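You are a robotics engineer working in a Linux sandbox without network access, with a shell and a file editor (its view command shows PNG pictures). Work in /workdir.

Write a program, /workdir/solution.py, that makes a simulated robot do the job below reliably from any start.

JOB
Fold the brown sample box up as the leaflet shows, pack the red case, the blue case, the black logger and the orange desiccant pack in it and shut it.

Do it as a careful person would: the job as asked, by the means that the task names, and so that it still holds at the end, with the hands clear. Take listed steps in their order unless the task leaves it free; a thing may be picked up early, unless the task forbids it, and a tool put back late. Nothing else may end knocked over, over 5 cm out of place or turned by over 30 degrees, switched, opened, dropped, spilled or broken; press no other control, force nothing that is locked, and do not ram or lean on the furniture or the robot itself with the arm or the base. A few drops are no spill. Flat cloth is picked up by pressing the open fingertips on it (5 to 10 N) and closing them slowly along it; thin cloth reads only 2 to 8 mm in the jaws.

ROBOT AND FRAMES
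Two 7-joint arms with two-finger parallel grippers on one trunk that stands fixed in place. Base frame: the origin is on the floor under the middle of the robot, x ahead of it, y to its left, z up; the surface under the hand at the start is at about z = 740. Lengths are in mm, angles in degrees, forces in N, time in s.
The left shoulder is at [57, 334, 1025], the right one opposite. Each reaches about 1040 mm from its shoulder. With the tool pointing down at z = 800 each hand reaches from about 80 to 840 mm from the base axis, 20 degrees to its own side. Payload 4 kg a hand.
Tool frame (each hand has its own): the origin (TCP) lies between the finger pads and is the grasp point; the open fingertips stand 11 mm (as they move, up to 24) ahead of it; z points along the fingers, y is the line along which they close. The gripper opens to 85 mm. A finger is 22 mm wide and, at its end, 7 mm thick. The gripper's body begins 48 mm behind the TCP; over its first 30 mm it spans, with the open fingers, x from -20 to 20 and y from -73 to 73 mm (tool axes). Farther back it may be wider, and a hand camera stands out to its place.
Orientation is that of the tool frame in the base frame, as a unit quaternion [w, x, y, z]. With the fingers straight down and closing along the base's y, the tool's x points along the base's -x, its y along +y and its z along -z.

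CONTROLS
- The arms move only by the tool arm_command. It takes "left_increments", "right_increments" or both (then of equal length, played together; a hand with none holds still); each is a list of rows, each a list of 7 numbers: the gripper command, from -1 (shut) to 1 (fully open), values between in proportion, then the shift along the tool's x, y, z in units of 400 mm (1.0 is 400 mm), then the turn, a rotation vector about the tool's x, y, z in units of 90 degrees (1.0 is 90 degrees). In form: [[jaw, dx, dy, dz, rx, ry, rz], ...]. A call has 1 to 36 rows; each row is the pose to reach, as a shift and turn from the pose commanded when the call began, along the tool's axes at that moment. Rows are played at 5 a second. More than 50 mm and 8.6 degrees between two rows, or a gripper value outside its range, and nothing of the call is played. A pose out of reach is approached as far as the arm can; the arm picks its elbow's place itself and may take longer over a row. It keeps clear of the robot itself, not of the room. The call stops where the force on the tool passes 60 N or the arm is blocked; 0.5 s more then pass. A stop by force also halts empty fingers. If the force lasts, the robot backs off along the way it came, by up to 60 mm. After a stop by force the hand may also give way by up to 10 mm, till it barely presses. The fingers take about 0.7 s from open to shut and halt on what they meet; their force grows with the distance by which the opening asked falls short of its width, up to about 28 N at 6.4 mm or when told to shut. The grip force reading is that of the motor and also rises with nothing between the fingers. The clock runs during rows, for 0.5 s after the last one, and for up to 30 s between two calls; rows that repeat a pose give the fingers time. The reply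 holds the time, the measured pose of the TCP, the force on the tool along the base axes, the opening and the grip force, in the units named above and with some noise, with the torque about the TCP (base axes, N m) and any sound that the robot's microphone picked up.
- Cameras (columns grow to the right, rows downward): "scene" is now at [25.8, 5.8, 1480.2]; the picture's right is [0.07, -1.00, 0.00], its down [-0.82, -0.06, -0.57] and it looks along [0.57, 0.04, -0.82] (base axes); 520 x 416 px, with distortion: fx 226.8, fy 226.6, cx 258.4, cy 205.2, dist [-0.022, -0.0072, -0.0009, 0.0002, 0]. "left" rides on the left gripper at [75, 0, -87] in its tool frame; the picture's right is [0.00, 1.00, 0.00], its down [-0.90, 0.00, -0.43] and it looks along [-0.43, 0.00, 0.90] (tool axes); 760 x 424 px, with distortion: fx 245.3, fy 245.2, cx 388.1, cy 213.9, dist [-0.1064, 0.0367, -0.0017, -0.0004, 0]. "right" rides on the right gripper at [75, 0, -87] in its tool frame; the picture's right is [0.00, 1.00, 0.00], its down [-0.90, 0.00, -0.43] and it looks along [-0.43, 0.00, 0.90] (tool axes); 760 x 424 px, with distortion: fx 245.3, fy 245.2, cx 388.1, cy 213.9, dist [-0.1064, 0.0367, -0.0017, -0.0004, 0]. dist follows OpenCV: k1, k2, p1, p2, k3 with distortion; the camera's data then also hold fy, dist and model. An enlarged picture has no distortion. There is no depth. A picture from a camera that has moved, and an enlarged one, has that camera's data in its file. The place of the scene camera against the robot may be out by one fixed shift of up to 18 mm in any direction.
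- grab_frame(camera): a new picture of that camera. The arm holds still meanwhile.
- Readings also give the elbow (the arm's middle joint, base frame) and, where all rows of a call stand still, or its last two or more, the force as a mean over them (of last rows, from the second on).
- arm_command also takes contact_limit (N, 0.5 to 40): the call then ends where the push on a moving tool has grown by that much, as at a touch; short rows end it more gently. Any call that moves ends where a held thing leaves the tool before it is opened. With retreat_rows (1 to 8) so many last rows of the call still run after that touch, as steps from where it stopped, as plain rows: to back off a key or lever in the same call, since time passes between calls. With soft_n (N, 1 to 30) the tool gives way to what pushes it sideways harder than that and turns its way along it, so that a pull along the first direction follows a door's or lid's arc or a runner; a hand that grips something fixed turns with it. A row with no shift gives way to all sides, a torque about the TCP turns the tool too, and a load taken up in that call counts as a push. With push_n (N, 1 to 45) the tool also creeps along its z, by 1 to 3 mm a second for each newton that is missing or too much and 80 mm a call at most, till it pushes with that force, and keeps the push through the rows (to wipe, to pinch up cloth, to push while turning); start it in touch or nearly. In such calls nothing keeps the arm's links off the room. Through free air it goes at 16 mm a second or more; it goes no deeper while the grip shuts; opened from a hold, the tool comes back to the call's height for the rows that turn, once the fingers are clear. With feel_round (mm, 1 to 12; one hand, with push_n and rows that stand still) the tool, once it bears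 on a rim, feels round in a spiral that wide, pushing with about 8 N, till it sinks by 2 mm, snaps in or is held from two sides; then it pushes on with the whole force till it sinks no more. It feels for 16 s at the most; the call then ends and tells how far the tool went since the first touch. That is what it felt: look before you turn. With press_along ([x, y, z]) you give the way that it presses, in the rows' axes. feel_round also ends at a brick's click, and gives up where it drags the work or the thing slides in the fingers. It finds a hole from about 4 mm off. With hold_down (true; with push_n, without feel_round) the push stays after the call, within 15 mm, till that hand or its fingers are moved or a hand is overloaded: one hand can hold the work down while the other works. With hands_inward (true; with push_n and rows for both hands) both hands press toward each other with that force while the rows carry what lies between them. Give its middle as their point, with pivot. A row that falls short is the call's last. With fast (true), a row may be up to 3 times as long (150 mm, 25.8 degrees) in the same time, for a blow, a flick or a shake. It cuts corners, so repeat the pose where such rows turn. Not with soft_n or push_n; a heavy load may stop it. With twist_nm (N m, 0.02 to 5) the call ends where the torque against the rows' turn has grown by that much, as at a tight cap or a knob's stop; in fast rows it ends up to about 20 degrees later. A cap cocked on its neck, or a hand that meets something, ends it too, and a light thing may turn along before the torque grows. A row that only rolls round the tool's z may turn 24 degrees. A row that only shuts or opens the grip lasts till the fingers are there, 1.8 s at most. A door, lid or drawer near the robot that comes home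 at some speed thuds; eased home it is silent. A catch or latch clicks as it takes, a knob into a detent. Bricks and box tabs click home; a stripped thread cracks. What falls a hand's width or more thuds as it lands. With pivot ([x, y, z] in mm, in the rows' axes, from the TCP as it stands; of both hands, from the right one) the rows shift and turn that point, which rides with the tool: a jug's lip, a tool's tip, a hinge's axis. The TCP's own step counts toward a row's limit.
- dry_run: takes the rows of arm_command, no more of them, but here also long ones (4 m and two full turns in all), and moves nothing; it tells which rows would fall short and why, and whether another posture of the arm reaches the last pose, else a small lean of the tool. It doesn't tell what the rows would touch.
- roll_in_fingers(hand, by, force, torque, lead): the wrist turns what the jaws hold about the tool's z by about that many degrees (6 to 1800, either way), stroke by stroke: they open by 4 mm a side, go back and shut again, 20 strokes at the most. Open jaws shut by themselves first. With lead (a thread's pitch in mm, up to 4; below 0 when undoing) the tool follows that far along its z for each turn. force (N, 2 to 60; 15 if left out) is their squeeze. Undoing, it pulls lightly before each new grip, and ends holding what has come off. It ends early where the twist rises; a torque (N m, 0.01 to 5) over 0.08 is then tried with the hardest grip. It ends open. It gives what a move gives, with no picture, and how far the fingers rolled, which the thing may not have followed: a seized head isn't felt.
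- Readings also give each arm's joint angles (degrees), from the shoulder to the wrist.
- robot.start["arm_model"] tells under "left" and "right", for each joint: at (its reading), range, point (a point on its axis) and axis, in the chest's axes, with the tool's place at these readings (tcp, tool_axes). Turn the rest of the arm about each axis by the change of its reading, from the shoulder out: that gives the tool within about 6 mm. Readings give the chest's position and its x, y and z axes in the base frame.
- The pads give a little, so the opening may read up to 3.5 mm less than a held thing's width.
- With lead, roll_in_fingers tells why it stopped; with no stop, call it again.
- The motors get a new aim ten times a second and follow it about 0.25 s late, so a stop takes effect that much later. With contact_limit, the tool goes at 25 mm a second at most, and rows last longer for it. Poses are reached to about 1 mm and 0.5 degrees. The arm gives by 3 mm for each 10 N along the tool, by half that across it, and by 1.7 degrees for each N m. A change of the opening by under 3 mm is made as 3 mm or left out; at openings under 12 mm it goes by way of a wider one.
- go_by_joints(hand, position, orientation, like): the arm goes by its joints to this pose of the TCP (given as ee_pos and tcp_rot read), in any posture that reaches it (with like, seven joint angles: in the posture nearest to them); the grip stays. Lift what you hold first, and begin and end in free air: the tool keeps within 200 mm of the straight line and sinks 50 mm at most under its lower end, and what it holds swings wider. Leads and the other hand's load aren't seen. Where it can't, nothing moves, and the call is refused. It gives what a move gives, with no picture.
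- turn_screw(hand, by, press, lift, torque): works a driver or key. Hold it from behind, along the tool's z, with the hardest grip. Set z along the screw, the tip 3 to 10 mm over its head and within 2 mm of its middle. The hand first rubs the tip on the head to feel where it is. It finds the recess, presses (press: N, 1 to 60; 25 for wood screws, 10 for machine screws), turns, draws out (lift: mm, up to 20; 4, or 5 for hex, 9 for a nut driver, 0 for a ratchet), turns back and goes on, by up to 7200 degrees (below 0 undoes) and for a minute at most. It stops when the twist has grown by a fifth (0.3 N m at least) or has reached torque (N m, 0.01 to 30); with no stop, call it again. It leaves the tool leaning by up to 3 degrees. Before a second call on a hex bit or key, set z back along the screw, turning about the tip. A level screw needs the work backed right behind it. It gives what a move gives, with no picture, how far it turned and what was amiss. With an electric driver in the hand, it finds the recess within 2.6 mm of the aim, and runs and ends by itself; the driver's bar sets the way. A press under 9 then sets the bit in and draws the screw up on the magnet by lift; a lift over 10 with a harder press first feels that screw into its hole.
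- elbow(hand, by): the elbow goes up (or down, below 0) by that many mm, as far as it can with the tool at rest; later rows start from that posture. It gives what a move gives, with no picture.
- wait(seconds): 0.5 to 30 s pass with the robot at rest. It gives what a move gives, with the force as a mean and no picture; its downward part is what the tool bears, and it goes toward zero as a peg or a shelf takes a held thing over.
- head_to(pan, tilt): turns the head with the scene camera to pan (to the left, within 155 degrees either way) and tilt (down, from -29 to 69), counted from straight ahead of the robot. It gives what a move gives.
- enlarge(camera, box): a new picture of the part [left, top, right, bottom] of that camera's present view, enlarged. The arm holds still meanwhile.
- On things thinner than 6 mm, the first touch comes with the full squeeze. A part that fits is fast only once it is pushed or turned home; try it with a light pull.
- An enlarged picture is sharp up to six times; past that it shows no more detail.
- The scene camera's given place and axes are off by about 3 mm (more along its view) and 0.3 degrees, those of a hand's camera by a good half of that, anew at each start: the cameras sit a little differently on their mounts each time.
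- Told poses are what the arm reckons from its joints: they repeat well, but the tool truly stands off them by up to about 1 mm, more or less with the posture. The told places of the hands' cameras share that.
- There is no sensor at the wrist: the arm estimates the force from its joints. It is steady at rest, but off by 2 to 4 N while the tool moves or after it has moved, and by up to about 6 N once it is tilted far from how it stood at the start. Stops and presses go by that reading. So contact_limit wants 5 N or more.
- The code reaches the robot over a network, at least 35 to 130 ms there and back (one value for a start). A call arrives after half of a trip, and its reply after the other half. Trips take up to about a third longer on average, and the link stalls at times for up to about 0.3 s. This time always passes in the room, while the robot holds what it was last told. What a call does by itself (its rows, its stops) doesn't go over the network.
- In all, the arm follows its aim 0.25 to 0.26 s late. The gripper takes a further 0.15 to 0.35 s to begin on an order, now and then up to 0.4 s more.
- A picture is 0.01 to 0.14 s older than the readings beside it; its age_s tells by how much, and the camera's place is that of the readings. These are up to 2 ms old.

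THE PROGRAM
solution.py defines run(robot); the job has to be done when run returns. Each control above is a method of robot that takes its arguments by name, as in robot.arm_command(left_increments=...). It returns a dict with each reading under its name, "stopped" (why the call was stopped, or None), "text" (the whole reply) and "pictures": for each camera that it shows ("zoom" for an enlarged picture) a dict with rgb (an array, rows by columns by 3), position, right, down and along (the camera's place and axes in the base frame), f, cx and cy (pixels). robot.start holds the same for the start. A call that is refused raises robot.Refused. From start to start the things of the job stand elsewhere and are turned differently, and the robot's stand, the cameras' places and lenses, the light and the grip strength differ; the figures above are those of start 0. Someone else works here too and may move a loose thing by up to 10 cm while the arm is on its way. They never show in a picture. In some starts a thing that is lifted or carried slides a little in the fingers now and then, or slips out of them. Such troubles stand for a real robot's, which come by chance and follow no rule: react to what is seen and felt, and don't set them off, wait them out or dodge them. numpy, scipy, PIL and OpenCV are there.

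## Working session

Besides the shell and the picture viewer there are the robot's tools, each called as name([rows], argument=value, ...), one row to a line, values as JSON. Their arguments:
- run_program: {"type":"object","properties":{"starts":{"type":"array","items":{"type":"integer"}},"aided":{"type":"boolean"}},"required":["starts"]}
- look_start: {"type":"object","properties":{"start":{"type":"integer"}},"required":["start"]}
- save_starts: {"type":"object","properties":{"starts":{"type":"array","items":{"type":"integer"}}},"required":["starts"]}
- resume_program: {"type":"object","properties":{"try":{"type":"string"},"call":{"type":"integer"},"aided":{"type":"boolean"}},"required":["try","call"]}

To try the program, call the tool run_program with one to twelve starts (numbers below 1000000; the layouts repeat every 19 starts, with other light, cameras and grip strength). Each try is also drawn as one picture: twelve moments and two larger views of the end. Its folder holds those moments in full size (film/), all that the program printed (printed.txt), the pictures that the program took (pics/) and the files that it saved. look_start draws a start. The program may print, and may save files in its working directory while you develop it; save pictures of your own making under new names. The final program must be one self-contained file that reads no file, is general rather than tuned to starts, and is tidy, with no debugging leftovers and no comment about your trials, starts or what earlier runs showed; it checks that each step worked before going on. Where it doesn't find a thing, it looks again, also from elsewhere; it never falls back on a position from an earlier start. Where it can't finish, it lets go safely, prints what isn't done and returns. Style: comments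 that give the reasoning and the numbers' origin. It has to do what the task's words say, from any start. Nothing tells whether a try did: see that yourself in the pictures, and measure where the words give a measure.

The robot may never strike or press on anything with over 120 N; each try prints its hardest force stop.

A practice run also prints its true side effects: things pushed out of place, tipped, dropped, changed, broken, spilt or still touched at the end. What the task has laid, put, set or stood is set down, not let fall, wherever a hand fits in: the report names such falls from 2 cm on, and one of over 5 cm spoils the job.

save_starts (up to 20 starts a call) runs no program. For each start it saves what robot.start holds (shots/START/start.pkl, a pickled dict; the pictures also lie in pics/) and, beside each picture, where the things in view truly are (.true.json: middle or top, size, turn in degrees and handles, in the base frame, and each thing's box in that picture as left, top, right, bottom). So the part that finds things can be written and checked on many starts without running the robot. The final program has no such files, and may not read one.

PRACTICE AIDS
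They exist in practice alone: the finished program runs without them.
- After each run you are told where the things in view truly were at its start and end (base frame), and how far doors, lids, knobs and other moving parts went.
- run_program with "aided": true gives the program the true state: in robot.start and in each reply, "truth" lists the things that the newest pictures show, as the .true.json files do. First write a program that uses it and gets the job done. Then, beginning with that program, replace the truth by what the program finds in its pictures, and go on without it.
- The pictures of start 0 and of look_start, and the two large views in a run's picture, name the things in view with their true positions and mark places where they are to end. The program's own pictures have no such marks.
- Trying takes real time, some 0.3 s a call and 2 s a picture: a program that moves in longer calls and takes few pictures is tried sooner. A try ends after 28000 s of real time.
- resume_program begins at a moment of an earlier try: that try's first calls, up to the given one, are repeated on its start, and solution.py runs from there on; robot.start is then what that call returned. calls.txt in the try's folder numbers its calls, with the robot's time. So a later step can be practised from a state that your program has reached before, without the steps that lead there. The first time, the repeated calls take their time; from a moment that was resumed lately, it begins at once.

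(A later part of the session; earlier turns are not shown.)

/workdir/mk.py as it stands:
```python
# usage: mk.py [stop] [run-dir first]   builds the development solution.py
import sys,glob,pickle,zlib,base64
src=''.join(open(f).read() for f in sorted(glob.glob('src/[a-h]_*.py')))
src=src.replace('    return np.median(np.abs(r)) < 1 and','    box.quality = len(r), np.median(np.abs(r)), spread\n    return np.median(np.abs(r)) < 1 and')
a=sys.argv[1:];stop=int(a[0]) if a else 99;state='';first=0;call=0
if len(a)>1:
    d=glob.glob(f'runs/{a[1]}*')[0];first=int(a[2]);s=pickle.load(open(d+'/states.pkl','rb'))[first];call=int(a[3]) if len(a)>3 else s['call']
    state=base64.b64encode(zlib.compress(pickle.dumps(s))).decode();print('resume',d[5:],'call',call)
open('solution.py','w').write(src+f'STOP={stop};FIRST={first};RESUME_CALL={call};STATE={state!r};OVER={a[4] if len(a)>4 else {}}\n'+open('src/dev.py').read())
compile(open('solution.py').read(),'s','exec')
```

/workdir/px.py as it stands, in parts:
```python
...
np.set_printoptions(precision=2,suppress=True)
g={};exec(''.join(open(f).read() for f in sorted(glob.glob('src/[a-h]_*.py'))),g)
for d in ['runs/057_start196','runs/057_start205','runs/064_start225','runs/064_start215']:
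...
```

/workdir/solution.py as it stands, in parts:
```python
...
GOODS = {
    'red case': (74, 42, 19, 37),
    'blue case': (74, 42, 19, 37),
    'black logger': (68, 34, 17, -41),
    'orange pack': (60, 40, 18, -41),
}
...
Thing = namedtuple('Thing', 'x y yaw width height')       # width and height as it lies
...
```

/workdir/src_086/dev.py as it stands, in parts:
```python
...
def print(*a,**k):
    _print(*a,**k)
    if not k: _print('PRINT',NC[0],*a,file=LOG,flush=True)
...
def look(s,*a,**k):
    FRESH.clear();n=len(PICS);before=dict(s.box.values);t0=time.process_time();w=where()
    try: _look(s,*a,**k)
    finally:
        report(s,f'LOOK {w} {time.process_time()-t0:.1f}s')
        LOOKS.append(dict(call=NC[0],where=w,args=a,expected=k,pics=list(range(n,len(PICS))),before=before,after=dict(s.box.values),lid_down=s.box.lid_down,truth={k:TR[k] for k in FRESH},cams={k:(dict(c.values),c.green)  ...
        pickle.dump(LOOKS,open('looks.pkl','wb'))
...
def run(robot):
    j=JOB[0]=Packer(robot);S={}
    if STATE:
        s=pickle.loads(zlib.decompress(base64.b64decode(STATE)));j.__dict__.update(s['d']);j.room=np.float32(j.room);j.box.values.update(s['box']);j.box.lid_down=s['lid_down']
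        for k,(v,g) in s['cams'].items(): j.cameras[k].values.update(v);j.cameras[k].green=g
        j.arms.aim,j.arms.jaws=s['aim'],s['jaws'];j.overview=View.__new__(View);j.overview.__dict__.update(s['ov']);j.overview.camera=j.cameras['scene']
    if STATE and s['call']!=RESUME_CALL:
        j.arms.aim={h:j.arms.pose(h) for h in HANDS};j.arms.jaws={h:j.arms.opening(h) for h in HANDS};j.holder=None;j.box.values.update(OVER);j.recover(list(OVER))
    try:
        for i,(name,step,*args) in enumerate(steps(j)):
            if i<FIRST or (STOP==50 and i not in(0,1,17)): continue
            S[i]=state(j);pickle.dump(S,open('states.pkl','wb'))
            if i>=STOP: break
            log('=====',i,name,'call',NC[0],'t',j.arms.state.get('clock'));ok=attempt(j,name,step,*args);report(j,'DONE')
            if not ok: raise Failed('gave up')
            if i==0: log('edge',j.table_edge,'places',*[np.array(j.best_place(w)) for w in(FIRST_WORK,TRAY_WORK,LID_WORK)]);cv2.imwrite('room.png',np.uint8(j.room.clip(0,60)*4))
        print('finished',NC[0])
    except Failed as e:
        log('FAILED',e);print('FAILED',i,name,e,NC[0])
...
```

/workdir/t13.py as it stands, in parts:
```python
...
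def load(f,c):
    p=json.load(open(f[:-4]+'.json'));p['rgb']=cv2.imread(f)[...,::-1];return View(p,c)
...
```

```bash
cd /workdir; cat src/e_bench.py
```

```text
# ---------------------------------------------------------------- work at the table
# With their hands here, the arms hide nothing of the work from the scene camera.
CLEAR = {'left': (400, 340, 1050), 'right': (360, -500, 1050)}


class Bench:
    """The robot at its table: looking for the box, moving about it, holding and sliding it."""

    def __init__(self, robot):
        self.arms = Arms(robot)
        self.box = Box()
        self.cameras = {'scene': Camera(12, .3), 'left': Camera(1.7, .17), 'right': Camera(1.7, .17)}
        self.overview = None        # the scene camera's whole picture
        self.room = None            # for each cell of GRID, mm to the nearest obstacle
        self.table_edge = None      # x of the table's near edge
        self.work = None            # what the box was last slid into place for
        self.holder = None          # (hand, v) of the fingertip that pins the box down
        self.idle_force = None      # what that hand read just before it touched
        self.softness = None        # and how far it gave way, in mm for each N

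    # Poses and readings in the box frame.

    def tip(self, point, axes, at=(0, 0, TIP)):
        """The TCP pose that puts the tool's point `at` on `point`."""
        return self.box.frame() @ frame(point, axes) @ frame(-np.array(at, float))

    def tip_now(self, hand, at=(0, 0, TIP)):
        return carry(inv(self.box.frame()) @ self.arms.pose(hand), at)

    def force(self, hand):
        return self.arms.force(hand) @ self.box.frame()[:3, :3]

    def touch(self, point, normal, axes):
        """The pose in which the rim of the shut fingertips meets a surface at `point`."""
        normal = np.array(normal, float)
        return self.tip(point + normal * (np.abs(normal @ axes[:, :2]) @ (10, 6)), axes)

    # Looking.

    def view(self, camera):
        return View(self.arms.call('grab_frame', camera=camera)['pictures'][camera], self.cameras[camera])

    def zoom(self, points, margin):
        """An enlarged scene picture of these points."""
        pixels, depth = self.overview.project(points)
        margin = margin * self.overview.focal[0] / depth.mean()
        size = self.overview.shape[::-1]
        low = np.clip(pixels.min(0) - margin, 0, np.subtract(size, 40))
        high = np.clip(pixels.max(0) + margin, low + 40, size)
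        reply = self.arms.call('enlarge', camera='scene', box=[int(v) for v in (*low, *high)])
        return View(reply['pictures']['zoom'], self.cameras['scene'])

    def zoom_box(self):
        return self.zoom(np.concatenate(list(self.box.solids().values())), 45)

    def look(self, hands=HANDS, **expected):
        """Measures the box's place, and the creases named (name=expected angle) afresh."""
        box = self.box
        expected = {name.replace('_', ' '): angle for name, angle in expected.items()}
        box.values.update(expected)
        before = dict(box.values)
        views = [self.zoom_box()] + [self.view(hand) for hand in hands]
        for lost in range(3):
            if lost:
                # Someone has moved the box, or the arms hide it: search the whole table.
                if lost == 2:
                    self.clear_view()
                    views = views[:1]
                box.values.update(before)
                search_box(self.view('scene'), box, range(-45, 46, 5) if lost == 1 else range(-180, 180, 5))
                views[0] = self.zoom_box()
            if read_box(views, box, expected):
                return
        raise Failed('the box cannot be made out')

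    def clear_view(self):
        """The joint angles put the elbows up and leave joint 7 room for every later spin."""
        self.let_go()
        self.arms.by_joints('left', frame(CLEAR['left'], lean(0, 0, 270)), [0, 5, 0, 100, 0, 75, -90])
        self.arms.by_joints('right', frame(CLEAR['right'], lean(0, 0, -270)), [-30, 5, 0, 100, 0, 75, -60])

    def survey(self):
        """Finds the blank, learns the cameras' errors from it and maps the free table."""
        self.clear_view()
        box = self.box
        for pan in (-8, -30, 15):
            self.arms.call('head_to', pan=pan, tilt=60)
            self.overview = self.view('scene')
            box['x'], box['y'] = 460, -120
            if search_box(self.overview, box, range(-180, 180, 5)) > 90000:     # the blank has 125000 mm2
                break
        else:
            raise Failed('the blank is not to be seen')
        for _ in range(3):
            if self.calibrate():
                break
            self.clear_view()
            self.overview = self.view('scene')
            search_box(self.overview, box, range(-45, 46, 5))
        else:
            raise Failed("the blank's outline does not fit the pictures")
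        self.map_table()

    def calibrate(self):
        """Each hand pictures its end of the blank twice, half a turn apart, so its errors cancel."""
        views = [self.zoom_box()]
        middle = carry(self.box.frame(), (0, -65, 0))
        for spin in (90, 270):
            for hand in HANDS:
                place = (max(middle[0], 420), middle[1] + SIDE[hand] * 160, TABLE_Z + 250)
                self.go(hand, frame(place, lean(0, SIDE[hand] * 8, SIDE[hand] * spin)), 0)
            views += [self.view(hand) for hand in HANDS]
        return fit_box(views, self.box, cameras=self.cameras.values(), reach=30)

    def map_table(self):
        """Distances to the leaflet, the goods' board and all else that is neither table nor blank."""
        view = self.overview
        table, card, model = (from_above(view, kind) > .5 for kind in
                              (view.table, view.card, view.paint(self.box.solids().values())))
        parts = cv2.connectedComponents(cv2.dilate(np.uint8(card | model), np.ones((3, 3))))[1]
        blank = np.isin(parts, parts[model])
        # The edge is the sharpest rise in the share of green: the floor below may look green in parts.
        ahead = (GRID[..., 1] > -420) & (GRID[..., 1] < 20) & ~blank
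        share = 1 - (ahead & ~table).sum(1) / (ahead.sum(1) + 1)
        edge = 5 + int(np.argmax(np.convolve(share[:90], [1] * 4 + [-1] * 4, 'valid')))
        self.table_edge = GRID[edge, 0, 0]
        free = np.uint8(table | blank)
        free[:edge + 3] = 1
        free = cv2.morphologyEx(free, cv2.MORPH_CLOSE, np.ones((3, 3)))
        # Glare bleaches the table, but unlike a thing such a patch has no darker parts.
        parts = cv2.connectedComponents(1 - free)[1]
        dark = from_above(view, view.rgb[..., 1]) < 190
        free[(np.bincount(parts.flat, dark.flat) < .03 * np.bincount(parts.flat))[parts]] = 1
        self.room = cv2.distanceTransform(free, cv2.DIST_L2, 5) * CELL

    def room_at(self, x, y):
        row, col = (np.clip(np.int32(np.round((c - start) / CELL)), 0, n - 1)
                    for c, start, n in zip((x, y), GRID[0, 0], GRID.shape))
        return self.room[row, col]

    # Moving about.

    def go(self, hand, pose, jaws=None, height=110, via=None):
        """Up, across and down to a pose; `via` is a v along which to pass the other hand."""
        self.arms.rise(hand, height)
        ends = [self.arms.aim[hand], raised(pose, height)]
        if via is not None:
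            across = self.box.frame()[:3, 1]
            ends = [frame(m[:3, 3] + across * (via - carry(inv(self.box.frame()), m[:3, 3])[1]), m[:3, :3])
                    for m in ends]
        self.arms.move(hand, [ends[0], *swing(hand, *ends), raised(pose, height), pose], jaws=jaws)
        if norm(self.arms.force(hand)) > 14:
            raise Failed(f'the {hand} hand has met something')
        self.arms.settle(hand)

    def park(self, hand, v=230, height=130):
        """Out of the other hand's way, with the camera on the box."""
        self.go(hand, self.tip((0, SIDE[hand] * v, 190), lean(0, SIDE[hand] * 35, SIDE[hand] * 270)),
                height=height)

    def press(self, hand, pose, newtons):
        """From 15 mm above `pose`, down until the hand presses that hard (the arm gives 1 to 3 N/mm)."""
        self.arms.move(hand, frame((0, 0, 15)) @ pose)
        self.idle_force = self.force(hand)
        depth = newtons / 3 - 5
        for _ in range(5):
            self.arms.move(hand, frame((0, 0, -depth)) @ pose, 6)
            felt = (self.force(hand) - self.idle_force)[2]
            self.softness = np.clip((self.arms.pose(hand) - self.arms.aim[hand])[2, 3] / max(felt, 3), .25, 1)
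            if felt > newtons - 3:
                return
            depth += np.clip((newtons - felt) * self.softness, 2, 16)
        raise Failed('the fingertip finds nothing to press on')

    def hold(self, hand, v, tilt=20, height=110):
        """Pins the card at (0, v) with one fingertip, leaning away from the other hand.

        Under 27 N, the friction of table and pad together outlasts the other hand's 14 N push.
        """
        axes = lean(0, SIDE[hand] * tilt, SIDE[hand] * 270)
        if self.holder and self.holder[0] == OTHER[hand]:
            self.park(OTHER[hand])
            self.holder = None
        for _ in range(4):
            if self.holder == (hand, v) and norm(self.tip_now(hand)[:2] - (0, v)) < 14:
                return
            self.holder = None
            self.go(hand, self.tip((0, v, 70), axes), 0, height)
            self.look([hand])
            if norm(self.tip_now(hand)[:2] - (0, v)) < 14:
                self.press(hand, self.tip((0, v, 0), axes), 27)
                self.holder = hand, v
                self.look([hand])
        raise Failed('the box will not stay under the finger')

    def brace(self, against):
        """The holding finger leans 5 N into the push to come, so that it does not give way."""
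        hand = self.holder[0]
        for _ in range(3):
            miss = np.r_[5 * np.array(against), -27] + self.force(hand) - self.idle_force
            if np.abs(miss).max() < 2.5:
                break
            shift = self.box.frame()[:3, :3] @ (miss * self.softness * (1, 1, .7)).clip(-10, 10)
            self.arms.move(hand, frame(shift) @ self.arms.aim[hand], 4)

    def let_go(self):
        for hand in HANDS:
            if self.arms.opening(hand) > self.arms.jaws[hand] + 1.5:        # it holds something
                self.arms.grip(hand, min(85, self.arms.opening(hand) + 12))
            self.arms.rise(hand, 230)
        self.holder = None

    def awkwardness(self, work, x, y, yaw=0):
        """How ill a place of the box suits some work; 0 is easy, and up to about 3 will do.

        The arms work well with the wrist 285 to 700 mm from the shoulder and 160 mm or more
        ahead of the trunk; the spots that the work sweeps need free table; and the base must
        lie on the table with 15 mm to spare.
        """
        def over(excess, unit):
            return (np.maximum(excess, 0) / unit) ** 2

        hand_poses, spots = work
        axes = turn((0, 0, 1), yaw)
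        cost = over(self.table_edge + 107 - x, 4) + over(420 - x, 50) + over(abs(wrap(yaw)) - 2, 2)
        for hand, point, tilt in hand_poses:
            wrist = axes @ (point - WRIST * lean(*tilt, 0)[:, 2]) + (0, 0, TABLE_Z)
            dx, dy, dz = wrist - SHOULDER[hand]
            span = np.sqrt((x + dx) ** 2 + (y + dy) ** 2 + dz ** 2)
            cost = cost + over(285 - span, 10) + over(span - 700, 6)
            cost = cost + over(160 - x - wrist[0], 6) * (np.abs(y + wrist[1]) < 334)
        for u, v in spots:
            room = self.room_at(*(np.add(at, step) for at, step in zip((x, y), axes @ (u, v, 0))))
            cost = cost + over(14 - room, 5) + 30 * (room == 0)
        return cost

    def best_place(self, work):
        x, y = np.meshgrid(np.arange(300., 540, 4), np.arange(-330., -70, 4))
        cost = self.awkwardness(work, x, y)
        # Smoothing keeps the choice off the brink, as a slide ends some mm from its aim.
        best = np.argmin(cv2.blur(cost, (5, 5)) + np.hypot(x - self.box['x'], y - self.box['y']) / 100)
        return x.flat[best], y.flat[best], cost.flat[best]

    def slide(self, work):
        """Slides the box to where the work is easiest, under one fingertip of each hand.

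        A pad grips the card little better than the card does the table.  So the fingers stand
        as far apart as they can, to have leverage, and go a fifth farther than the box should.
        """
        box, self.work = self.box, work
        x, y, least = self.best_place(work)
        places = {'left': (0, 158 if box['front wall'] < 15 else 30, 0), 'right': (0, -300, 0)}
        axes = {hand: lean(0, SIDE[hand] * 18, SIDE[hand] * 270) for hand in HANDS}

        def finger(hand, at, z=0):
            return frame(carry(at, places[hand]) + (0, 0, z), axes[hand]) @ frame((0, 0, -TIP))

        for slack in (1, 1, 1.5, 2, 3, 5, 8):
            start = np.array([box['x'], box['y'], wrap(box['yaw'])])
            if self.awkwardness(work, *start) < least + slack:
                return
            if self.holder:
                self.arms.rise(self.holder[0], 110)
                self.holder = None
            for hand in reversed(HANDS):
                self.go(hand, finger(hand, box.frame(), 70), 0)
            self.look()
            if any(norm(self.tip_now(hand)[:2] - places[hand][:2]) > 14 for hand in HANDS):
                continue
            for hand in HANDS:
                self.press(hand, finger(hand, box.frame()), 12)
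            start = np.array([box['x'], box['y'], wrap(box['yaw'])])
            way = (x, y, 0) - start
            depths = {hand: (self.arms.aim[hand] - finger(hand, box.frame()))[2, 3] for hand in HANDS}
            route = np.linspace(start, start + way * 1.2, min(36, int(norm(way * (1, 1, 4)) / 6) + 3))
            self.arms.play({hand: [finger(hand, flat_frame(*p), depths[hand]) for p in route]
                            for hand in HANDS})
            # The arms have given way by some mm under the drag: make that up.
            lag = {hand: (self.arms.aim[hand] - self.arms.pose(hand))[:2, 3] for hand in HANDS}
            self.arms.play({hand: [frame((*lag[hand].clip(-6, 6), 0)) @ self.arms.aim[hand]] * 2
                            for hand in HANDS})
            box['x'], box['y'], box['yaw'] = x, y, 0
            for hand in HANDS:
                self.arms.rise(hand, 130)
            self.look()
        raise Failed('the box cannot be slid into reach')
```

```bash
cd /workdir; cp solution.py final_087.py; rm -rf src_087; cp -r src src_087; python3 mk.py 1; ls -t runs/*/states.pkl | head -5
```

```text
runs/085_start1907/states.pkl
runs/085_start1915/states.pkl
runs/085_start1905/states.pkl
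runs/080_start1911/states.pkl
runs/080_start954/states.pkl
```

run_program(starts=[1928], aided=true)

```text
start 1928: the program ran to its end; ended at 56 s after 18 calls; force stops 0; side effects: none; picture: runs/088_start1928/film.png
truly, at the start (base frame, mm): brown sample box middle [458.0, -215.0, 741.0], turned 169.0 degrees; red case middle [601.0, 157.0, 755.0], turned -106.0 degrees; brown sample box inside top [458.0, -217.0, 743.0], turned 169.0 degrees; blue case middle [669.0, 133.0, 755.0], turned -113.0 degrees; black logger middle [737.0, 109.0, 754.0], turned -107.0 degrees; orange desiccant pack middle [805.0, 85.0, 755.0], turned -111.0 degrees; manifold y valve middle [632.0, 379.0, 785.0], turned 90.0 degrees; brown sample box right side middle [345.0, -194.0, 741.0], turned to 0.0 degrees (shut 90.0, open 0.0); goods board middle [703.0, 121.0, 743.0], turned -109.0 degrees; brown sample box front wall middle [478.0, -111.0, 741.0], turned to -0.0 degrees (shut 90.0, open 0.0); brown sample box right front ear middle [365.0, -88.0, 741.0], turned to -0.0 degrees (shut 90.0, open 0.0); brown sample box back wall middle [439.0, -319.0, 741.0], turned to -0.0 degrees (shut 90.0, open 0.0); brown sample box right back ear middle [325.0, -297.0, 741.0], turned to 0.0 degrees (shut 90.0, open 0.0); brown sample box wall top middle [483.0, -84.0, 741.0], turned to -0.0 degrees (shut 90.0, open 0.0); manifold y valve middle [732.0, 379.0, 785.0], turned 90.0 degrees; manifold y valve middle [632.0, 451.0, 785.0], turned 90.0 degrees
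truly, at the end (base frame, mm): brown sample box middle [458.0, -215.0, 741.0], turned 169.0 degrees; red case middle [601.0, 157.0, 755.0], turned -106.0 degrees; brown sample box inside top [458.0, -217.0, 743.0], turned 169.0 degrees; blue case middle [669.0, 133.0, 755.0], turned -113.0 degrees; black logger middle [737.0, 109.0, 754.0], turned -107.0 degrees; orange desiccant pack middle [805.0, 85.0, 755.0], turned -111.0 degrees; brown sample box front wall middle [478.0, -111.0, 741.0], turned to -0.0 degrees (shut 90.0, open 0.0); brown sample box lid middle [420.0, -418.0, 741.0], turned to 0.0 degrees (shut 90.0, open 0.0); brown sample box wall top middle [483.0, -84.0, 741.0], turned to -0.0 degrees (shut 90.0, open 0.0); brown sample box left lid wing middle [523.0, -441.0, 741.0], turned to 0.0 degrees (shut 90.0, open 0.0); brown sample box inner wall middle [488.0, -58.0, 741.0], turned to 0.0 degrees (shut 90.0, open 0.0); brown sample box lid flap middle [403.0, -512.0, 741.0], turned to 0.0 degrees (shut 90.0, open 0.0); brown sample box right front ear middle [365.0, -88.0, 741.0], turned to -0.0 degrees (shut 90.0, open 0.0); brown sample box back wall middle [439.0, -319.0, 741.0], turned to -0.0 degrees (shut 90.0, open 0.0); brown sample box left front ear middle [592.0, -131.0, 741.0], turned to -0.0 degrees (shut 90.0, open 0.0); brown sample box left back ear middle [552.0, -340.0, 741.0], turned to 0.0 degrees (shut 90.0, open 0.0)
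truly, parts that move: brown sample box right side turns from 90 (shut) to 0 (open) degrees: 0 at the start, 0 to 0 on the way, 0 at the end; brown sample box front wall turns from 90 (shut) to 0 (open) degrees: -0 at the start, -0 to -0 on the way, -0 at the end; brown sample box right front ear turns from 90 (shut) to 0 (open) degrees: -0 at the start, -0 to -0 on the way, -0 at the end; brown sample box back wall turns from 90 (shut) to 0 (open) degrees: -0 at the start, -0 to -0 on the way, -0 at the end; brown sample box right back ear turns from 90 (shut) to 0 (open) degrees: 0 at the start, 0 to 0 on the way, 0 at the end; brown sample box wall top turns from 90 (shut) to 0 (open) degrees: -0 at the start, -0 to -0 on the way, -0 at the end; brown sample box inner wall turns from 90 (shut) to 0 (open) degrees: 0 at the start, 0 to 0 on the way, 0 at the end; brown sample box left side turns from 90 (shut) to 0 (open) degrees: 0 at the start, 0 to 0 on the way, 0 at the end
finished 18
```

```bash
cd /workdir; python3 - <<'E'
import pickle,glob,zlib,base64
a=pickle.load(open('runs/088_start1928/states.pkl','rb'))[1]
for f in sorted(glob.glob('runs/*/states.pkl'))[::-1]:
    S=pickle.load(open(f,'rb'))
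    if 17 in S and S[17]['box']['flap']>20: break
b=S[17];print(f,b['box'],{k:v for k,v in b['d'].items() if k not in('room','work')})
a['box']=dict(b['box'],x=416,y=-152,yaw=2);a['lid_down']=b['lid_down']
src=''.join(open(f).read() for f in sorted(glob.glob('src/[a-h]_*.py')))
state=base64.b64encode(zlib.compress(pickle.dumps(a))).decode()
dev=open('src/dev.py').read().replace("    try:\n        for i,(name,step","""    j.slots={n:np.array(p) for n,p in {'red case':(37,-31),'blue case':(37,27),'black logger':(-41,-31),'orange pack':(-41,27)}.items()}
    j.seen={n:Thing(*p,*GOODS[n][1:3]) for n,p in {'red case':(453,-182,0),'blue case':(452,-124,0),'black logger':(390,-125,0),'orange pack':(805,85,69)}.items()}
    try:
        for i,(name,step""")
open('solution.py','w').write(src+f'STOP=99;FIRST=17;RESUME_CALL=491;STATE={state!r};OVER={{}}\n'+dev)
E
```

```text
runs/085_start1915/states.pkl {'x': np.float64(335.35665702112476), 'y': np.float64(-174.05296926729827), 'yaw': np.float64(0.6931144914277564), 'front wall': np.float64(90.62298667980991), 'wall top': np.float64(91.85037810064823), 'inner wall': np.float64(88.0), 'back wall': np.float64(31.757932088179828), 'lid': 0.0, 'flap': np.float64(53.81730820843521), 'near side': np.float64(91.4572737769763), 'near front ear': np.float64(85.74868714336299), 'near back ear': np.float64(83.22988121504466), 'near wing': np.float64(91.1737244396413), 'far side': np.float64(91.81090095155614), 'far front ear': np.float64(85.30206056371807), 'far back ear': np.float64(91.67221222018685), 'far wing': np.float64(98.6669230678849)} {'table_edge': np.float64(200.0), 'holder': None, 'idle_force': array([-1.30199906, -0.1865434 ,  0.7       ]), 'softness': np.float64(0.9189703993215173), 'slots': {'orange pack': array([-41, -31]),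 'black logger': array([-41,  27]), 'blue case': array([ 37, -31]), 'red case': array([37, 27])}, 'carried': None}
```

resume_program(try="086_start1928", call=491, aided=true)

```text
start 1928: the program ran to its end; ended at 1088 s after 138 calls; force stops 0; side effects: none; picture: runs/089_start1928/film.png
truly, at the start (base frame, mm): brown sample box middle [458.0, -215.0, 741.0], turned 169.0 degrees; red case middle [601.0, 157.0, 755.0], turned -106.0 degrees; brown sample box inside top [458.0, -217.0, 743.0], turned 169.0 degrees; blue case middle [669.0, 133.0, 755.0], turned -113.0 degrees; black logger middle [737.0, 109.0, 754.0], turned -107.0 degrees; orange desiccant pack middle [805.0, 85.0, 755.0], turned -111.0 degrees; manifold y valve middle [632.0, 379.0, 785.0], turned 90.0 degrees; brown sample box right side middle [345.0, -194.0, 741.0], turned to 0.0 degrees (shut 90.0, open 0.0); goods board middle [703.0, 121.0, 743.0], turned -109.0 degrees; brown sample box front wall middle [478.0, -111.0, 741.0], turned to -0.0 degrees (shut 90.0, open 0.0); brown sample box right front ear middle [365.0, -88.0, 741.0], turned to -0.0 degrees (shut 90.0, open 0.0); brown sample box back wall middle [439.0, -319.0, 741.0], turned to -0.0 degrees (shut 90.0, open 0.0); brown sample box right back ear middle [325.0, -297.0, 741.0], turned to 0.0 degrees (shut 90.0, open 0.0); brown sample box wall top middle [483.0, -84.0, 741.0], turned to -0.0 degrees (shut 90.0, open 0.0); manifold y valve middle [732.0, 379.0, 785.0], turned 90.0 degrees; manifold y valve middle [632.0, 451.0, 785.0], turned 90.0 degrees
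truly, at the end (base frame, mm): brown sample box middle [416.0, -154.0, 741.0], turned -178.0 degrees; brown sample box wall top middle [414.0, -75.0, 789.0], turned to 91.9 degrees (shut 90.0, open 0.0); brown sample box back wall middle [418.0, -236.0, 766.0], turned to 87.4 degrees (shut 90.0, open 0.0); brown sample box front wall middle [414.0, -72.0, 766.0], turned to 89.4 degrees (shut 90.0, open 0.0); brown sample box inner wall middle [414.0, -79.0, 766.0], turned to 87.2 degrees (shut 90.0, open 0.0); brown sample box right back ear middle [354.0, -234.0, 766.0], turned to 89.4 degrees (shut 90.0, open 0.0); brown sample box lid flap middle [414.0, -84.0, 768.0], turned to 86.3 degrees (shut 90.0, open 0.0); brown sample box right front ear middle [351.0, -77.0, 766.0], turned to 89.6 degrees (shut 90.0, open 0.0); brown sample box lid middle [416.0, -161.0, 788.0], turned to 93.4 degrees (shut 90.0, open 0.0); brown sample box left lid wing middle [502.0, -155.0, 770.0], turned to 94.6 degrees (shut 90.0, open 0.0); brown sample box right lid wing middle [331.0, -161.0, 770.0], turned to 95.3 degrees (shut 90.0, open 0.0); brown sample box left side middle [508.0, -151.0, 766.0], turned to 89.5 degrees (shut 90.0, open 0.0); brown sample box right side middle [324.0, -156.0, 766.0], turned to 89.4 degrees (shut 90.0, open 0.0); goods board middle [703.0, 121.0, 743.0], turned -109.0 degrees; manifold y valve middle [632.0, 379.0, 785.0], turned 90.0 degrees; leaflet middle [779.0, -219.0, 873.0], turned -82.0 degrees
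truly, parts that move: brown sample box right side turns from 90 (shut) to 0 (open) degrees: 0 at the start, 0 to 154.4 on the way, 89.4 at the end; brown sample box front wall turns from 90 (shut) to 0 (open) degrees: -0 at the start, -0.2 to 90.6 on the way, 89.4 at the end; brown sample box right front ear turns from 90 (shut) to 0 (open) degrees: -0 at the start, -57.7 to 145.8 on the way, 89.6 at the end; brown sample box back wall turns from 90 (shut) to 0 (open) degrees: -0 at the start, -1.4 to 90.5 on the way, 87.4 at the end; brown sample box right back ear turns from 90 (shut) to 0 (open) degrees: 0 at the start, -57.7 to 142 on the way, 89.4 at the end; brown sample box wall top turns from 90 (shut) to 0 (open) degrees: -0 at the start, -3.2 to 94.9 on the way, 91.9 at the end; brown sample box inner wall turns from 90 (shut) to 0 (open) degrees: 0 at the start, 0 to 125.1 on the way, 87.2 at the end; brown sample box left side turns from 90 (shut) to 0 (open) degrees: 0 at the start, 0 to 148.6 on the way, 89.5 at the end
finished 629
```

```bash
cd /workdir; grep -E "FIND|PRINT|MOVED|DONE" runs/089_start1928/log.txt | cut -c1-190; cp final_087.py solution.py; cat src/[a-h]_*.py | cmp - solution.py && echo final-restored
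```

```text
502 FIND thing red case [ 453. -184.    4.   42.   19.] true [454.0, -183.0, 752.0] -176.0 tilt 0
505 FIND thing blue case [ 449.4 -123.     3.    42.    19. ] true [450.0, -122.0, 752.0] -177.0 tilt 0
508 FIND thing black logger None true [381.0, -122.0, 770.0] 163.0 tilt 96
508 FIND fallen black logger [ 376.7 -124.9  167.1   17.    34. ] true [381.0, -122.0, 770.0] 163.0 tilt 96
   MOVED 511 blue case [450.0, -122.0, 752.0] -177.0 -> [454.0, -124.0, 752.0] -179.0 0
   MOVED 511 black logger [381.0, -122.0, 770.0] 163.0 -> [379.0, -160.0, 751.0] 146.0 180
516 FIND thing black logger None true [379.0, -160.0, 751.0] 146.0 tilt 180
516 FIND fallen black logger [ 377.1 -159.9  146.3   34.    17. ] true [379.0, -160.0, 751.0] 146.0 tilt 180
519 FIND thing black logger None true [379.0, -160.0, 751.0] 146.0 tilt 180
519 FIND fallen black logger [ 376.8 -159.9  146.9   34.    17. ] true [379.0, -160.0, 751.0] 146.0 tilt 180
   MOVED 522 black logger [379.0, -160.0, 751.0] 146.0 -> [378.0, -185.0, 751.0] 146.0 180
527 FIND thing black logger None true [378.0, -185.0, 751.0] 146.0 tilt 180
527 FIND fallen black logger [ 376.2 -184.9  146.3   34.    17. ] true [378.0, -185.0, 751.0] 146.0 tilt 180
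545 FIND thing black logger None true [377.0, -186.0, 751.0] -177.0 tilt 180
545 FIND fallen black logger [ 375.6 -185.5    3.6   34.    17. ] true [377.0, -186.0, 751.0] -177.0 tilt 180
548 FIND thing orange pack [805.  85.  69.  40.  18.] true [805.0, 85.0, 755.0] -111.0 tilt 0
562 FIND thing orange pack [704.7 124.1  69.   40.   18. ] true [705.0, 124.0, 755.0] -111.0 tilt 0
579 FIND thing orange pack [ 370.5 -125.     4.    40.    18. ] true [371.0, -125.0, 752.0] -177.0 tilt 0
582 FIND thing red case [ 454.  -184.6    5.    42.    19. ] true [455.0, -184.0, 752.0] -176.0 tilt 0
585 FIND thing blue case [ 453. -124.    1.   42.   19.] true [454.0, -123.0, 752.0] -179.0 tilt 0
588 FIND thing black logger None true [377.0, -185.0, 751.0] -177.0 tilt 180
588 FIND fallen black logger [ 375.3 -185.     3.7   34.    17. ] true [377.0, -185.0, 751.0] -177.0 tilt 180
591 FIND thing orange pack [ 370.6 -125.5    4.    40.    18. ] true [371.0, -125.0, 752.0] -177.0 tilt 0
591 DONE at [ 414.4 -151.5    3.5] ERR[-0.6 -0.5  0.5] fw=90/89 wt=92/92 iw=88/87 bw=31/30 flap=60/58 ns=94/90 nfe=86/90 nbe=83/84 nw=92/96 fs=91/90 ffe=86/90 fbe=92/86 fw=97/95
   MOVED 616 red case [455.0, -184.0, 752.0] -177.0 -> [455.0, -188.0, 752.0] -177.0 0
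   MOVED 616 blue case [455.0, -123.0, 752.0] -180.0 -> [455.0, -128.0, 752.0] 180.0 0
   MOVED 616 black logger [377.0, -184.0, 751.0] -178.0 -> [377.0, -187.0, 751.0] -178.0 180
   MOVED 616 orange pack [372.0, -124.0, 752.0] -178.0 -> [373.0, -127.0, 752.0] -178.0 0
629 DONE at [ 415.1 -153.8    2.2] ERR[-0.9  0.2  0.2] fw=91/89 wt=92/92 iw=88/87 bw=88/87 lid=89/93 flap=84/86 ns=92 nfe=86/90 nbe=84/89 nw=92 fs=91 ffe=86/90 fbe=91/89 fw=97
PRINT 629 finished 629
final-restored
```

run_program(starts=[1926,1929,1930,1931,1932,1933,1934,1935,1936,1937,1938,1939])

```text
start 1926: the program ran to its end; ended at 986 s after 583 calls; force stops 0; side effects: none; picture: runs/090_start1926/film.png
truly, at the start (base frame, mm): brown sample box middle [495.0, -130.0, 741.0], turned 167.0 degrees; red case middle [574.0, 129.0, 755.0], turned -86.0 degrees; brown sample box inside top [494.0, -132.0, 743.0], turned 167.0 degrees; blue case middle [646.0, 130.0, 755.0], turned -93.0 degrees; black logger middle [718.0, 132.0, 754.0], turned -87.0 degrees; orange desiccant pack middle [790.0, 134.0, 755.0], turned -91.0 degrees; brown sample box left back ear middle [584.0, -258.0, 741.0], turned to 0.0 degrees (shut 90.0, open 0.0); brown sample box back wall middle [471.0, -233.0, 741.0], turned to -0.0 degrees (shut 90.0, open 0.0); brown sample box left side middle [608.0, -156.0, 741.0], turned to 0.0 degrees (shut 90.0, open 0.0); leaflet middle [763.0, -198.0, 873.0], turned -90.0 degrees; brown sample box left lid wing middle [551.0, -357.0, 741.0], turned to 0.0 degrees (shut 90.0, open 0.0); brown sample box lid middle [449.0, -331.0, 741.0], turned to 0.0 degrees (shut 90.0, open 0.0); brown sample box right back ear middle [359.0, -207.0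, 741.0], turned to 0.0 degrees (shut 90.0, open 0.0); brown sample box left front ear middle [631.0, -51.0, 741.0], turned to -0.0 degrees (shut 90.0, open 0.0); brown sample box front wall middle [519.0, -27.0, 741.0], turned to -0.0 degrees (shut 90.0, open 0.0); brown sample box right side middle [382.0, -104.0, 741.0], turned to 0.0 degrees (shut 90.0, open 0.0)
truly, at the end (base frame, mm): brown sample box middle [459.0, -129.0, 741.0], turned 179.0 degrees; brown sample box wall top middle [460.0, -51.0, 789.0], turned to 92.4 degrees (shut 90.0, open 0.0); brown sample box back wall middle [458.0, -212.0, 766.0], turned to 87.5 degrees (shut 90.0, open 0.0); brown sample box front wall middle [460.0, -47.0, 766.0], turned to 89.4 degrees (shut 90.0, open 0.0); brown sample box inner wall middle [460.0, -54.0, 766.0], turned to 86.7 degrees (shut 90.0, open 0.0); brown sample box lid flap middle [460.0, -59.0, 768.0], turned to 86.2 degrees (shut 90.0, open 0.0); brown sample box right front ear middle [397.0, -50.0, 766.0], turned to 89.6 degrees (shut 90.0, open 0.0); brown sample box lid middle [459.0, -136.0, 788.0], turned to 93.4 degrees (shut 90.0, open 0.0); goods board middle [682.0, 131.0, 743.0], turned -89.0 degrees; brown sample box left lid wing middle [545.0, -134.0, 770.0], turned to 93.9 degrees (shut 90.0, open 0.0); brown sample box right lid wing middle [374.0, -133.0, 770.0], turned to 95.2 degrees (shut 90.0, open 0.0); brown sample box left side middle [551.0, -130.0, 766.0], turned to 89.5 degrees (shut 90.0, open 0.0); brown sample box right side middle [367.0, -128.0, 766.0], turned to 89.6 degrees (shut 90.0, open 0.0); leaflet middle [763.0, -198.0, 873.0], turned -90.0 degrees; manifold y valve middle [632.0, 429.0, 785.0], turned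 90.0 degrees; manifold y valve middle [732.0, 429.0, 785.0], turned 90.0 degrees
truly, parts that move: brown sample box left back ear turns from 90 (shut) to 0 (open) degrees: 0 at the start, -26.8 to 146.6 on the way, 89.4 at the end; brown sample box back wall turns from 90 (shut) to 0 (open) degrees: -0 at the start, -2.3 to 90.5 on the way, 87.5 at the end; brown sample box left side turns from 90 (shut) to 0 (open) degrees: 0 at the start, 0 to 145.8 on the way, 89.5 at the end; brown sample box left lid wing turns from 90 (shut) to 0 (open) degrees: 0 at the start, 0 to 158.7 on the way, 93.9 at the end; brown sample box lid turns from 90 (shut) to 0 (open) degrees: 0 at the start, -0.4 to 93.4 on the way, 93.4 at the end; brown sample box right back ear turns from 90 (shut) to 0 (open) degrees: 0 at the start, -59.8 to 143.2 on the way, 89.4 at the end; brown sample box left front ear turns from 90 (shut) to 0 (open) degrees: -0 at the start, -26.9 to 146.9 on the way, 89.6 at the end; brown sample box front wall turns from 90 (shut) to 0 (open) degrees: -0 at the start, -0.2 to 90.7 on the way, 89.4 at the end
packing the blue case: the fingers landed on something by the blue case
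packing the orange pack: the orange pack slipped out of the fingers
The box is folded, packed and shut.

start 1929: the program crashed; ended at 986 s after 554 calls; force stops 1, the hardest at 62 N; side effects: none; picture: runs/090_start1929/film.png
truly, at the start (base frame, mm): brown sample box middle [445.0, -183.0, 741.0], turned 149.0 degrees; red case middle [432.0, 126.0, 755.0], turned -74.0 degrees; brown sample box inside top [445.0, -184.0, 743.0], turned 149.0 degrees; blue case middle [502.0, 143.0, 755.0], turned -81.0 degrees; black logger middle [572.0, 160.0, 754.0], turned -75.0 degrees; orange desiccant pack middle [642.0, 176.0, 755.0], turned -79.0 degrees; brown sample box front wall middle [499.0, -92.0, 741.0], turned to -0.0 degrees (shut 90.0, open 0.0); brown sample box wall top middle [513.0, -68.0, 741.0], turned to -0.0 degrees (shut 90.0, open 0.0); brown sample box left front ear middle [600.0, -149.0, 741.0], turned to -0.0 degrees (shut 90.0, open 0.0); brown sample box inner wall middle [527.0, -45.0, 741.0], turned to 0.0 degrees (shut 90.0, open 0.0); leaflet middle [739.0, -205.0, 873.0], turned -88.0 degrees; brown sample box left side middle [545.0, -241.0, 741.0], turned to 0.0 degrees (shut 90.0, open 0.0); brown sample box right front ear middle [401.0, -31.0, 741.0], turned to -0.0 degrees (shut 90.0, open 0.0); manifold y valve middle [582.0, 429.0, 785.0], turned 90.0 degrees; goods board middle [537.0, 151.0, 743.0], turned -77.0 degrees; brown sample box right side middle [346.0, -124.0, 741.0], turned to 0.0 degrees (shut 90.0, open 0.0)
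truly, at the end (base frame, mm): brown sample box middle [421.0, -139.0, 741.0], turned 180.0 degrees; brown sample box lid flap middle [422.0, -70.0, 808.0], turned to 88.7 degrees (shut 90.0, open 0.0); brown sample box wall top middle [422.0, -60.0, 789.0], turned to 93.4 degrees (shut 90.0, open 0.0); brown sample box front wall middle [422.0, -57.0, 766.0], turned to 89.4 degrees (shut 90.0, open 0.0); goods board middle [537.0, 151.0, 743.0], turned -77.0 degrees; brown sample box back wall middle [421.0, -222.0, 766.0], turned to 86.0 degrees (shut 90.0, open 0.0); brown sample box inner wall middle [422.0, -64.0, 765.0], turned to 85.7 degrees (shut 90.0, open 0.0); brown sample box right front ear middle [360.0, -60.0, 766.0], turned to 89.6 degrees (shut 90.0, open 0.0); brown sample box lid middle [421.0, -150.0, 808.0], turned to 79.7 degrees (shut 90.0, open 0.0); brown sample box right lid wing middle [336.0, -141.0, 791.0], turned to 94.1 degrees (shut 90.0, open 0.0); brown sample box left lid wing middle [507.0, -143.0, 791.0], turned to 93.7 degrees (shut 90.0, open 0.0); brown sample box right side middle [330.0, -138.0, 766.0], turned to 89.8 degrees (shut 90.0, open 0.0); brown sample box left side middle [513.0, -140.0, 766.0], turned to 89.8 degrees (shut 90.0, open 0.0); leaflet middle [739.0, -205.0, 873.0], turned -88.0 degrees; manifold y valve middle [582.0, 429.0, 785.0], turned 90.0 degrees; manifold y valve middle [682.0, 429.0, 785.0], turned 90.0 degrees
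truly, parts that move: brown sample box front wall turns from 90 (shut) to 0 (open) degrees: -0 at the start, -0.2 to 90.6 on the way, 89.4 at the end; brown sample box wall top turns from 90 (shut) to 0 (open) degrees: -0 at the start, -3.2 to 95.3 on the way, 93.4 at the end; brown sample box left front ear turns from 90 (shut) to 0 (open) degrees: -0 at the start, -27.9 to 145.2 on the way, 89.6 at the end; brown sample box inner wall turns from 90 (shut) to 0 (open) degrees: 0 at the start, 0 to 125.6 on the way, 85.7 at the end; brown sample box left side turns from 90 (shut) to 0 (open) degrees: 0 at the start, 0 to 146.6 on the way, 89.8 at the end; brown sample box right front ear turns from 90 (shut) to 0 (open) degrees: -0 at the start, -60 to 144.7 on the way, 89.6 at the end; brown sample box right side turns from 90 (shut) to 0 (open) degrees: 0 at the start, 0 to 155.1 on the way, 89.8 at the end; brown sample box back wall turns from 90 (shut) to 0 (open) degrees: -0 at the start, -1.7 to 90.5 on the way, 86 at the end
shutting the lid: the left hand was stopped: stopped in row 2 (left hand): the force on the tool passed its limit at 62 N (the readings are from after the stop); the commanded pose is now the measured one
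Traceback (most recent call last):
  File "solution.py", line 1100, in until
    action()
    ~~~~~~^^
  File "solution.py", line 1395, in tuck_lid_in
    move('left', frame((0, 0, -6)) @ on_flap(80, 103), 3)
    ~~~~^^^^^^^^^^^^^^^^^^^^^^^^^^^^^^^^^^^^^^^^^^^^^^^^^
  File "solution.py", line 626, in move
    raise Failed(f'the {hand} hand was stopped: {stopped}')
<run_path>.Failed: the left hand was stopped: stopped in row 2 (left hand): the force on the tool passed its limit at 62 N (the readings are from after the stop); the commanded pose is now the measured one

During handling of the above exception, another exception occurred:

Traceback (most recent call last):
  File "solution.py", line 1677, in run
    while todo and attempt(job, *todo[0]):
                   ~~~~~~~^^^^^^^^^^^^^^^
  File "solution.py", line 1667, in attempt
    method(*arguments)
    ~~~~~~^^^^^^^^^^^^
  File "solution.py", line 1183, in shut
    self.until('shutting the lid', self.is_shut, self.tuck_lid_in, 3, creases=['back wall', 'lid', 'flap'])
    ~~~~~~~~~~^^^^^^^^^^^^^^^^^^^^^^^^^^^^^^^^^^^^^^^^^^^^^^^^^^^^^^^^^^^^^^^^^^^^^^^^^^^^^^^^^^^^^^^^^^^^^
  File "solution.py", line 1103, in until
    self.recover(creases)
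    ~~~~~~~~~~~~^^^^^^^^^
  File "solution.py", line 1118, in recover
    self.look(**{name: self.box[name] for name in creases})
    ~~~~~~~~~^^^^^^^^^^^^^^^^^^^^^^^^^^^^^^^^^^^^^^^^^^^^^^
  File "solution.py", line 731, in look
    if read_box(views, box, expected):
       ~~~~~~~~^^^^^^^^^^^^^^^^^^^^^^
  File "solution.py", line 373, in read_box
    scan_crease(views, box, name, angle)
    ~~~~~~~~~~~^^^^^^^^^^^^^^^^^^^^^^^^^
  File "solution.py", line 357, in scan_crease
    for angle in range(-44 if 'ear' in crease else 0, max(100, expected + 15), 4):
                 ~~~~~^^^^^^^^^^^^^^^^^^^^^^^^^^^^^^^^^^^^^^^^^^^^^^^^^^^^^^^^^^^
TypeError: 'numpy.float64' object cannot be interpreted as an integer

start 1930: the program ran to its end; ended at 929 s after 513 calls; force stops 0; side effects: none; picture: runs/090_start1930/film.png
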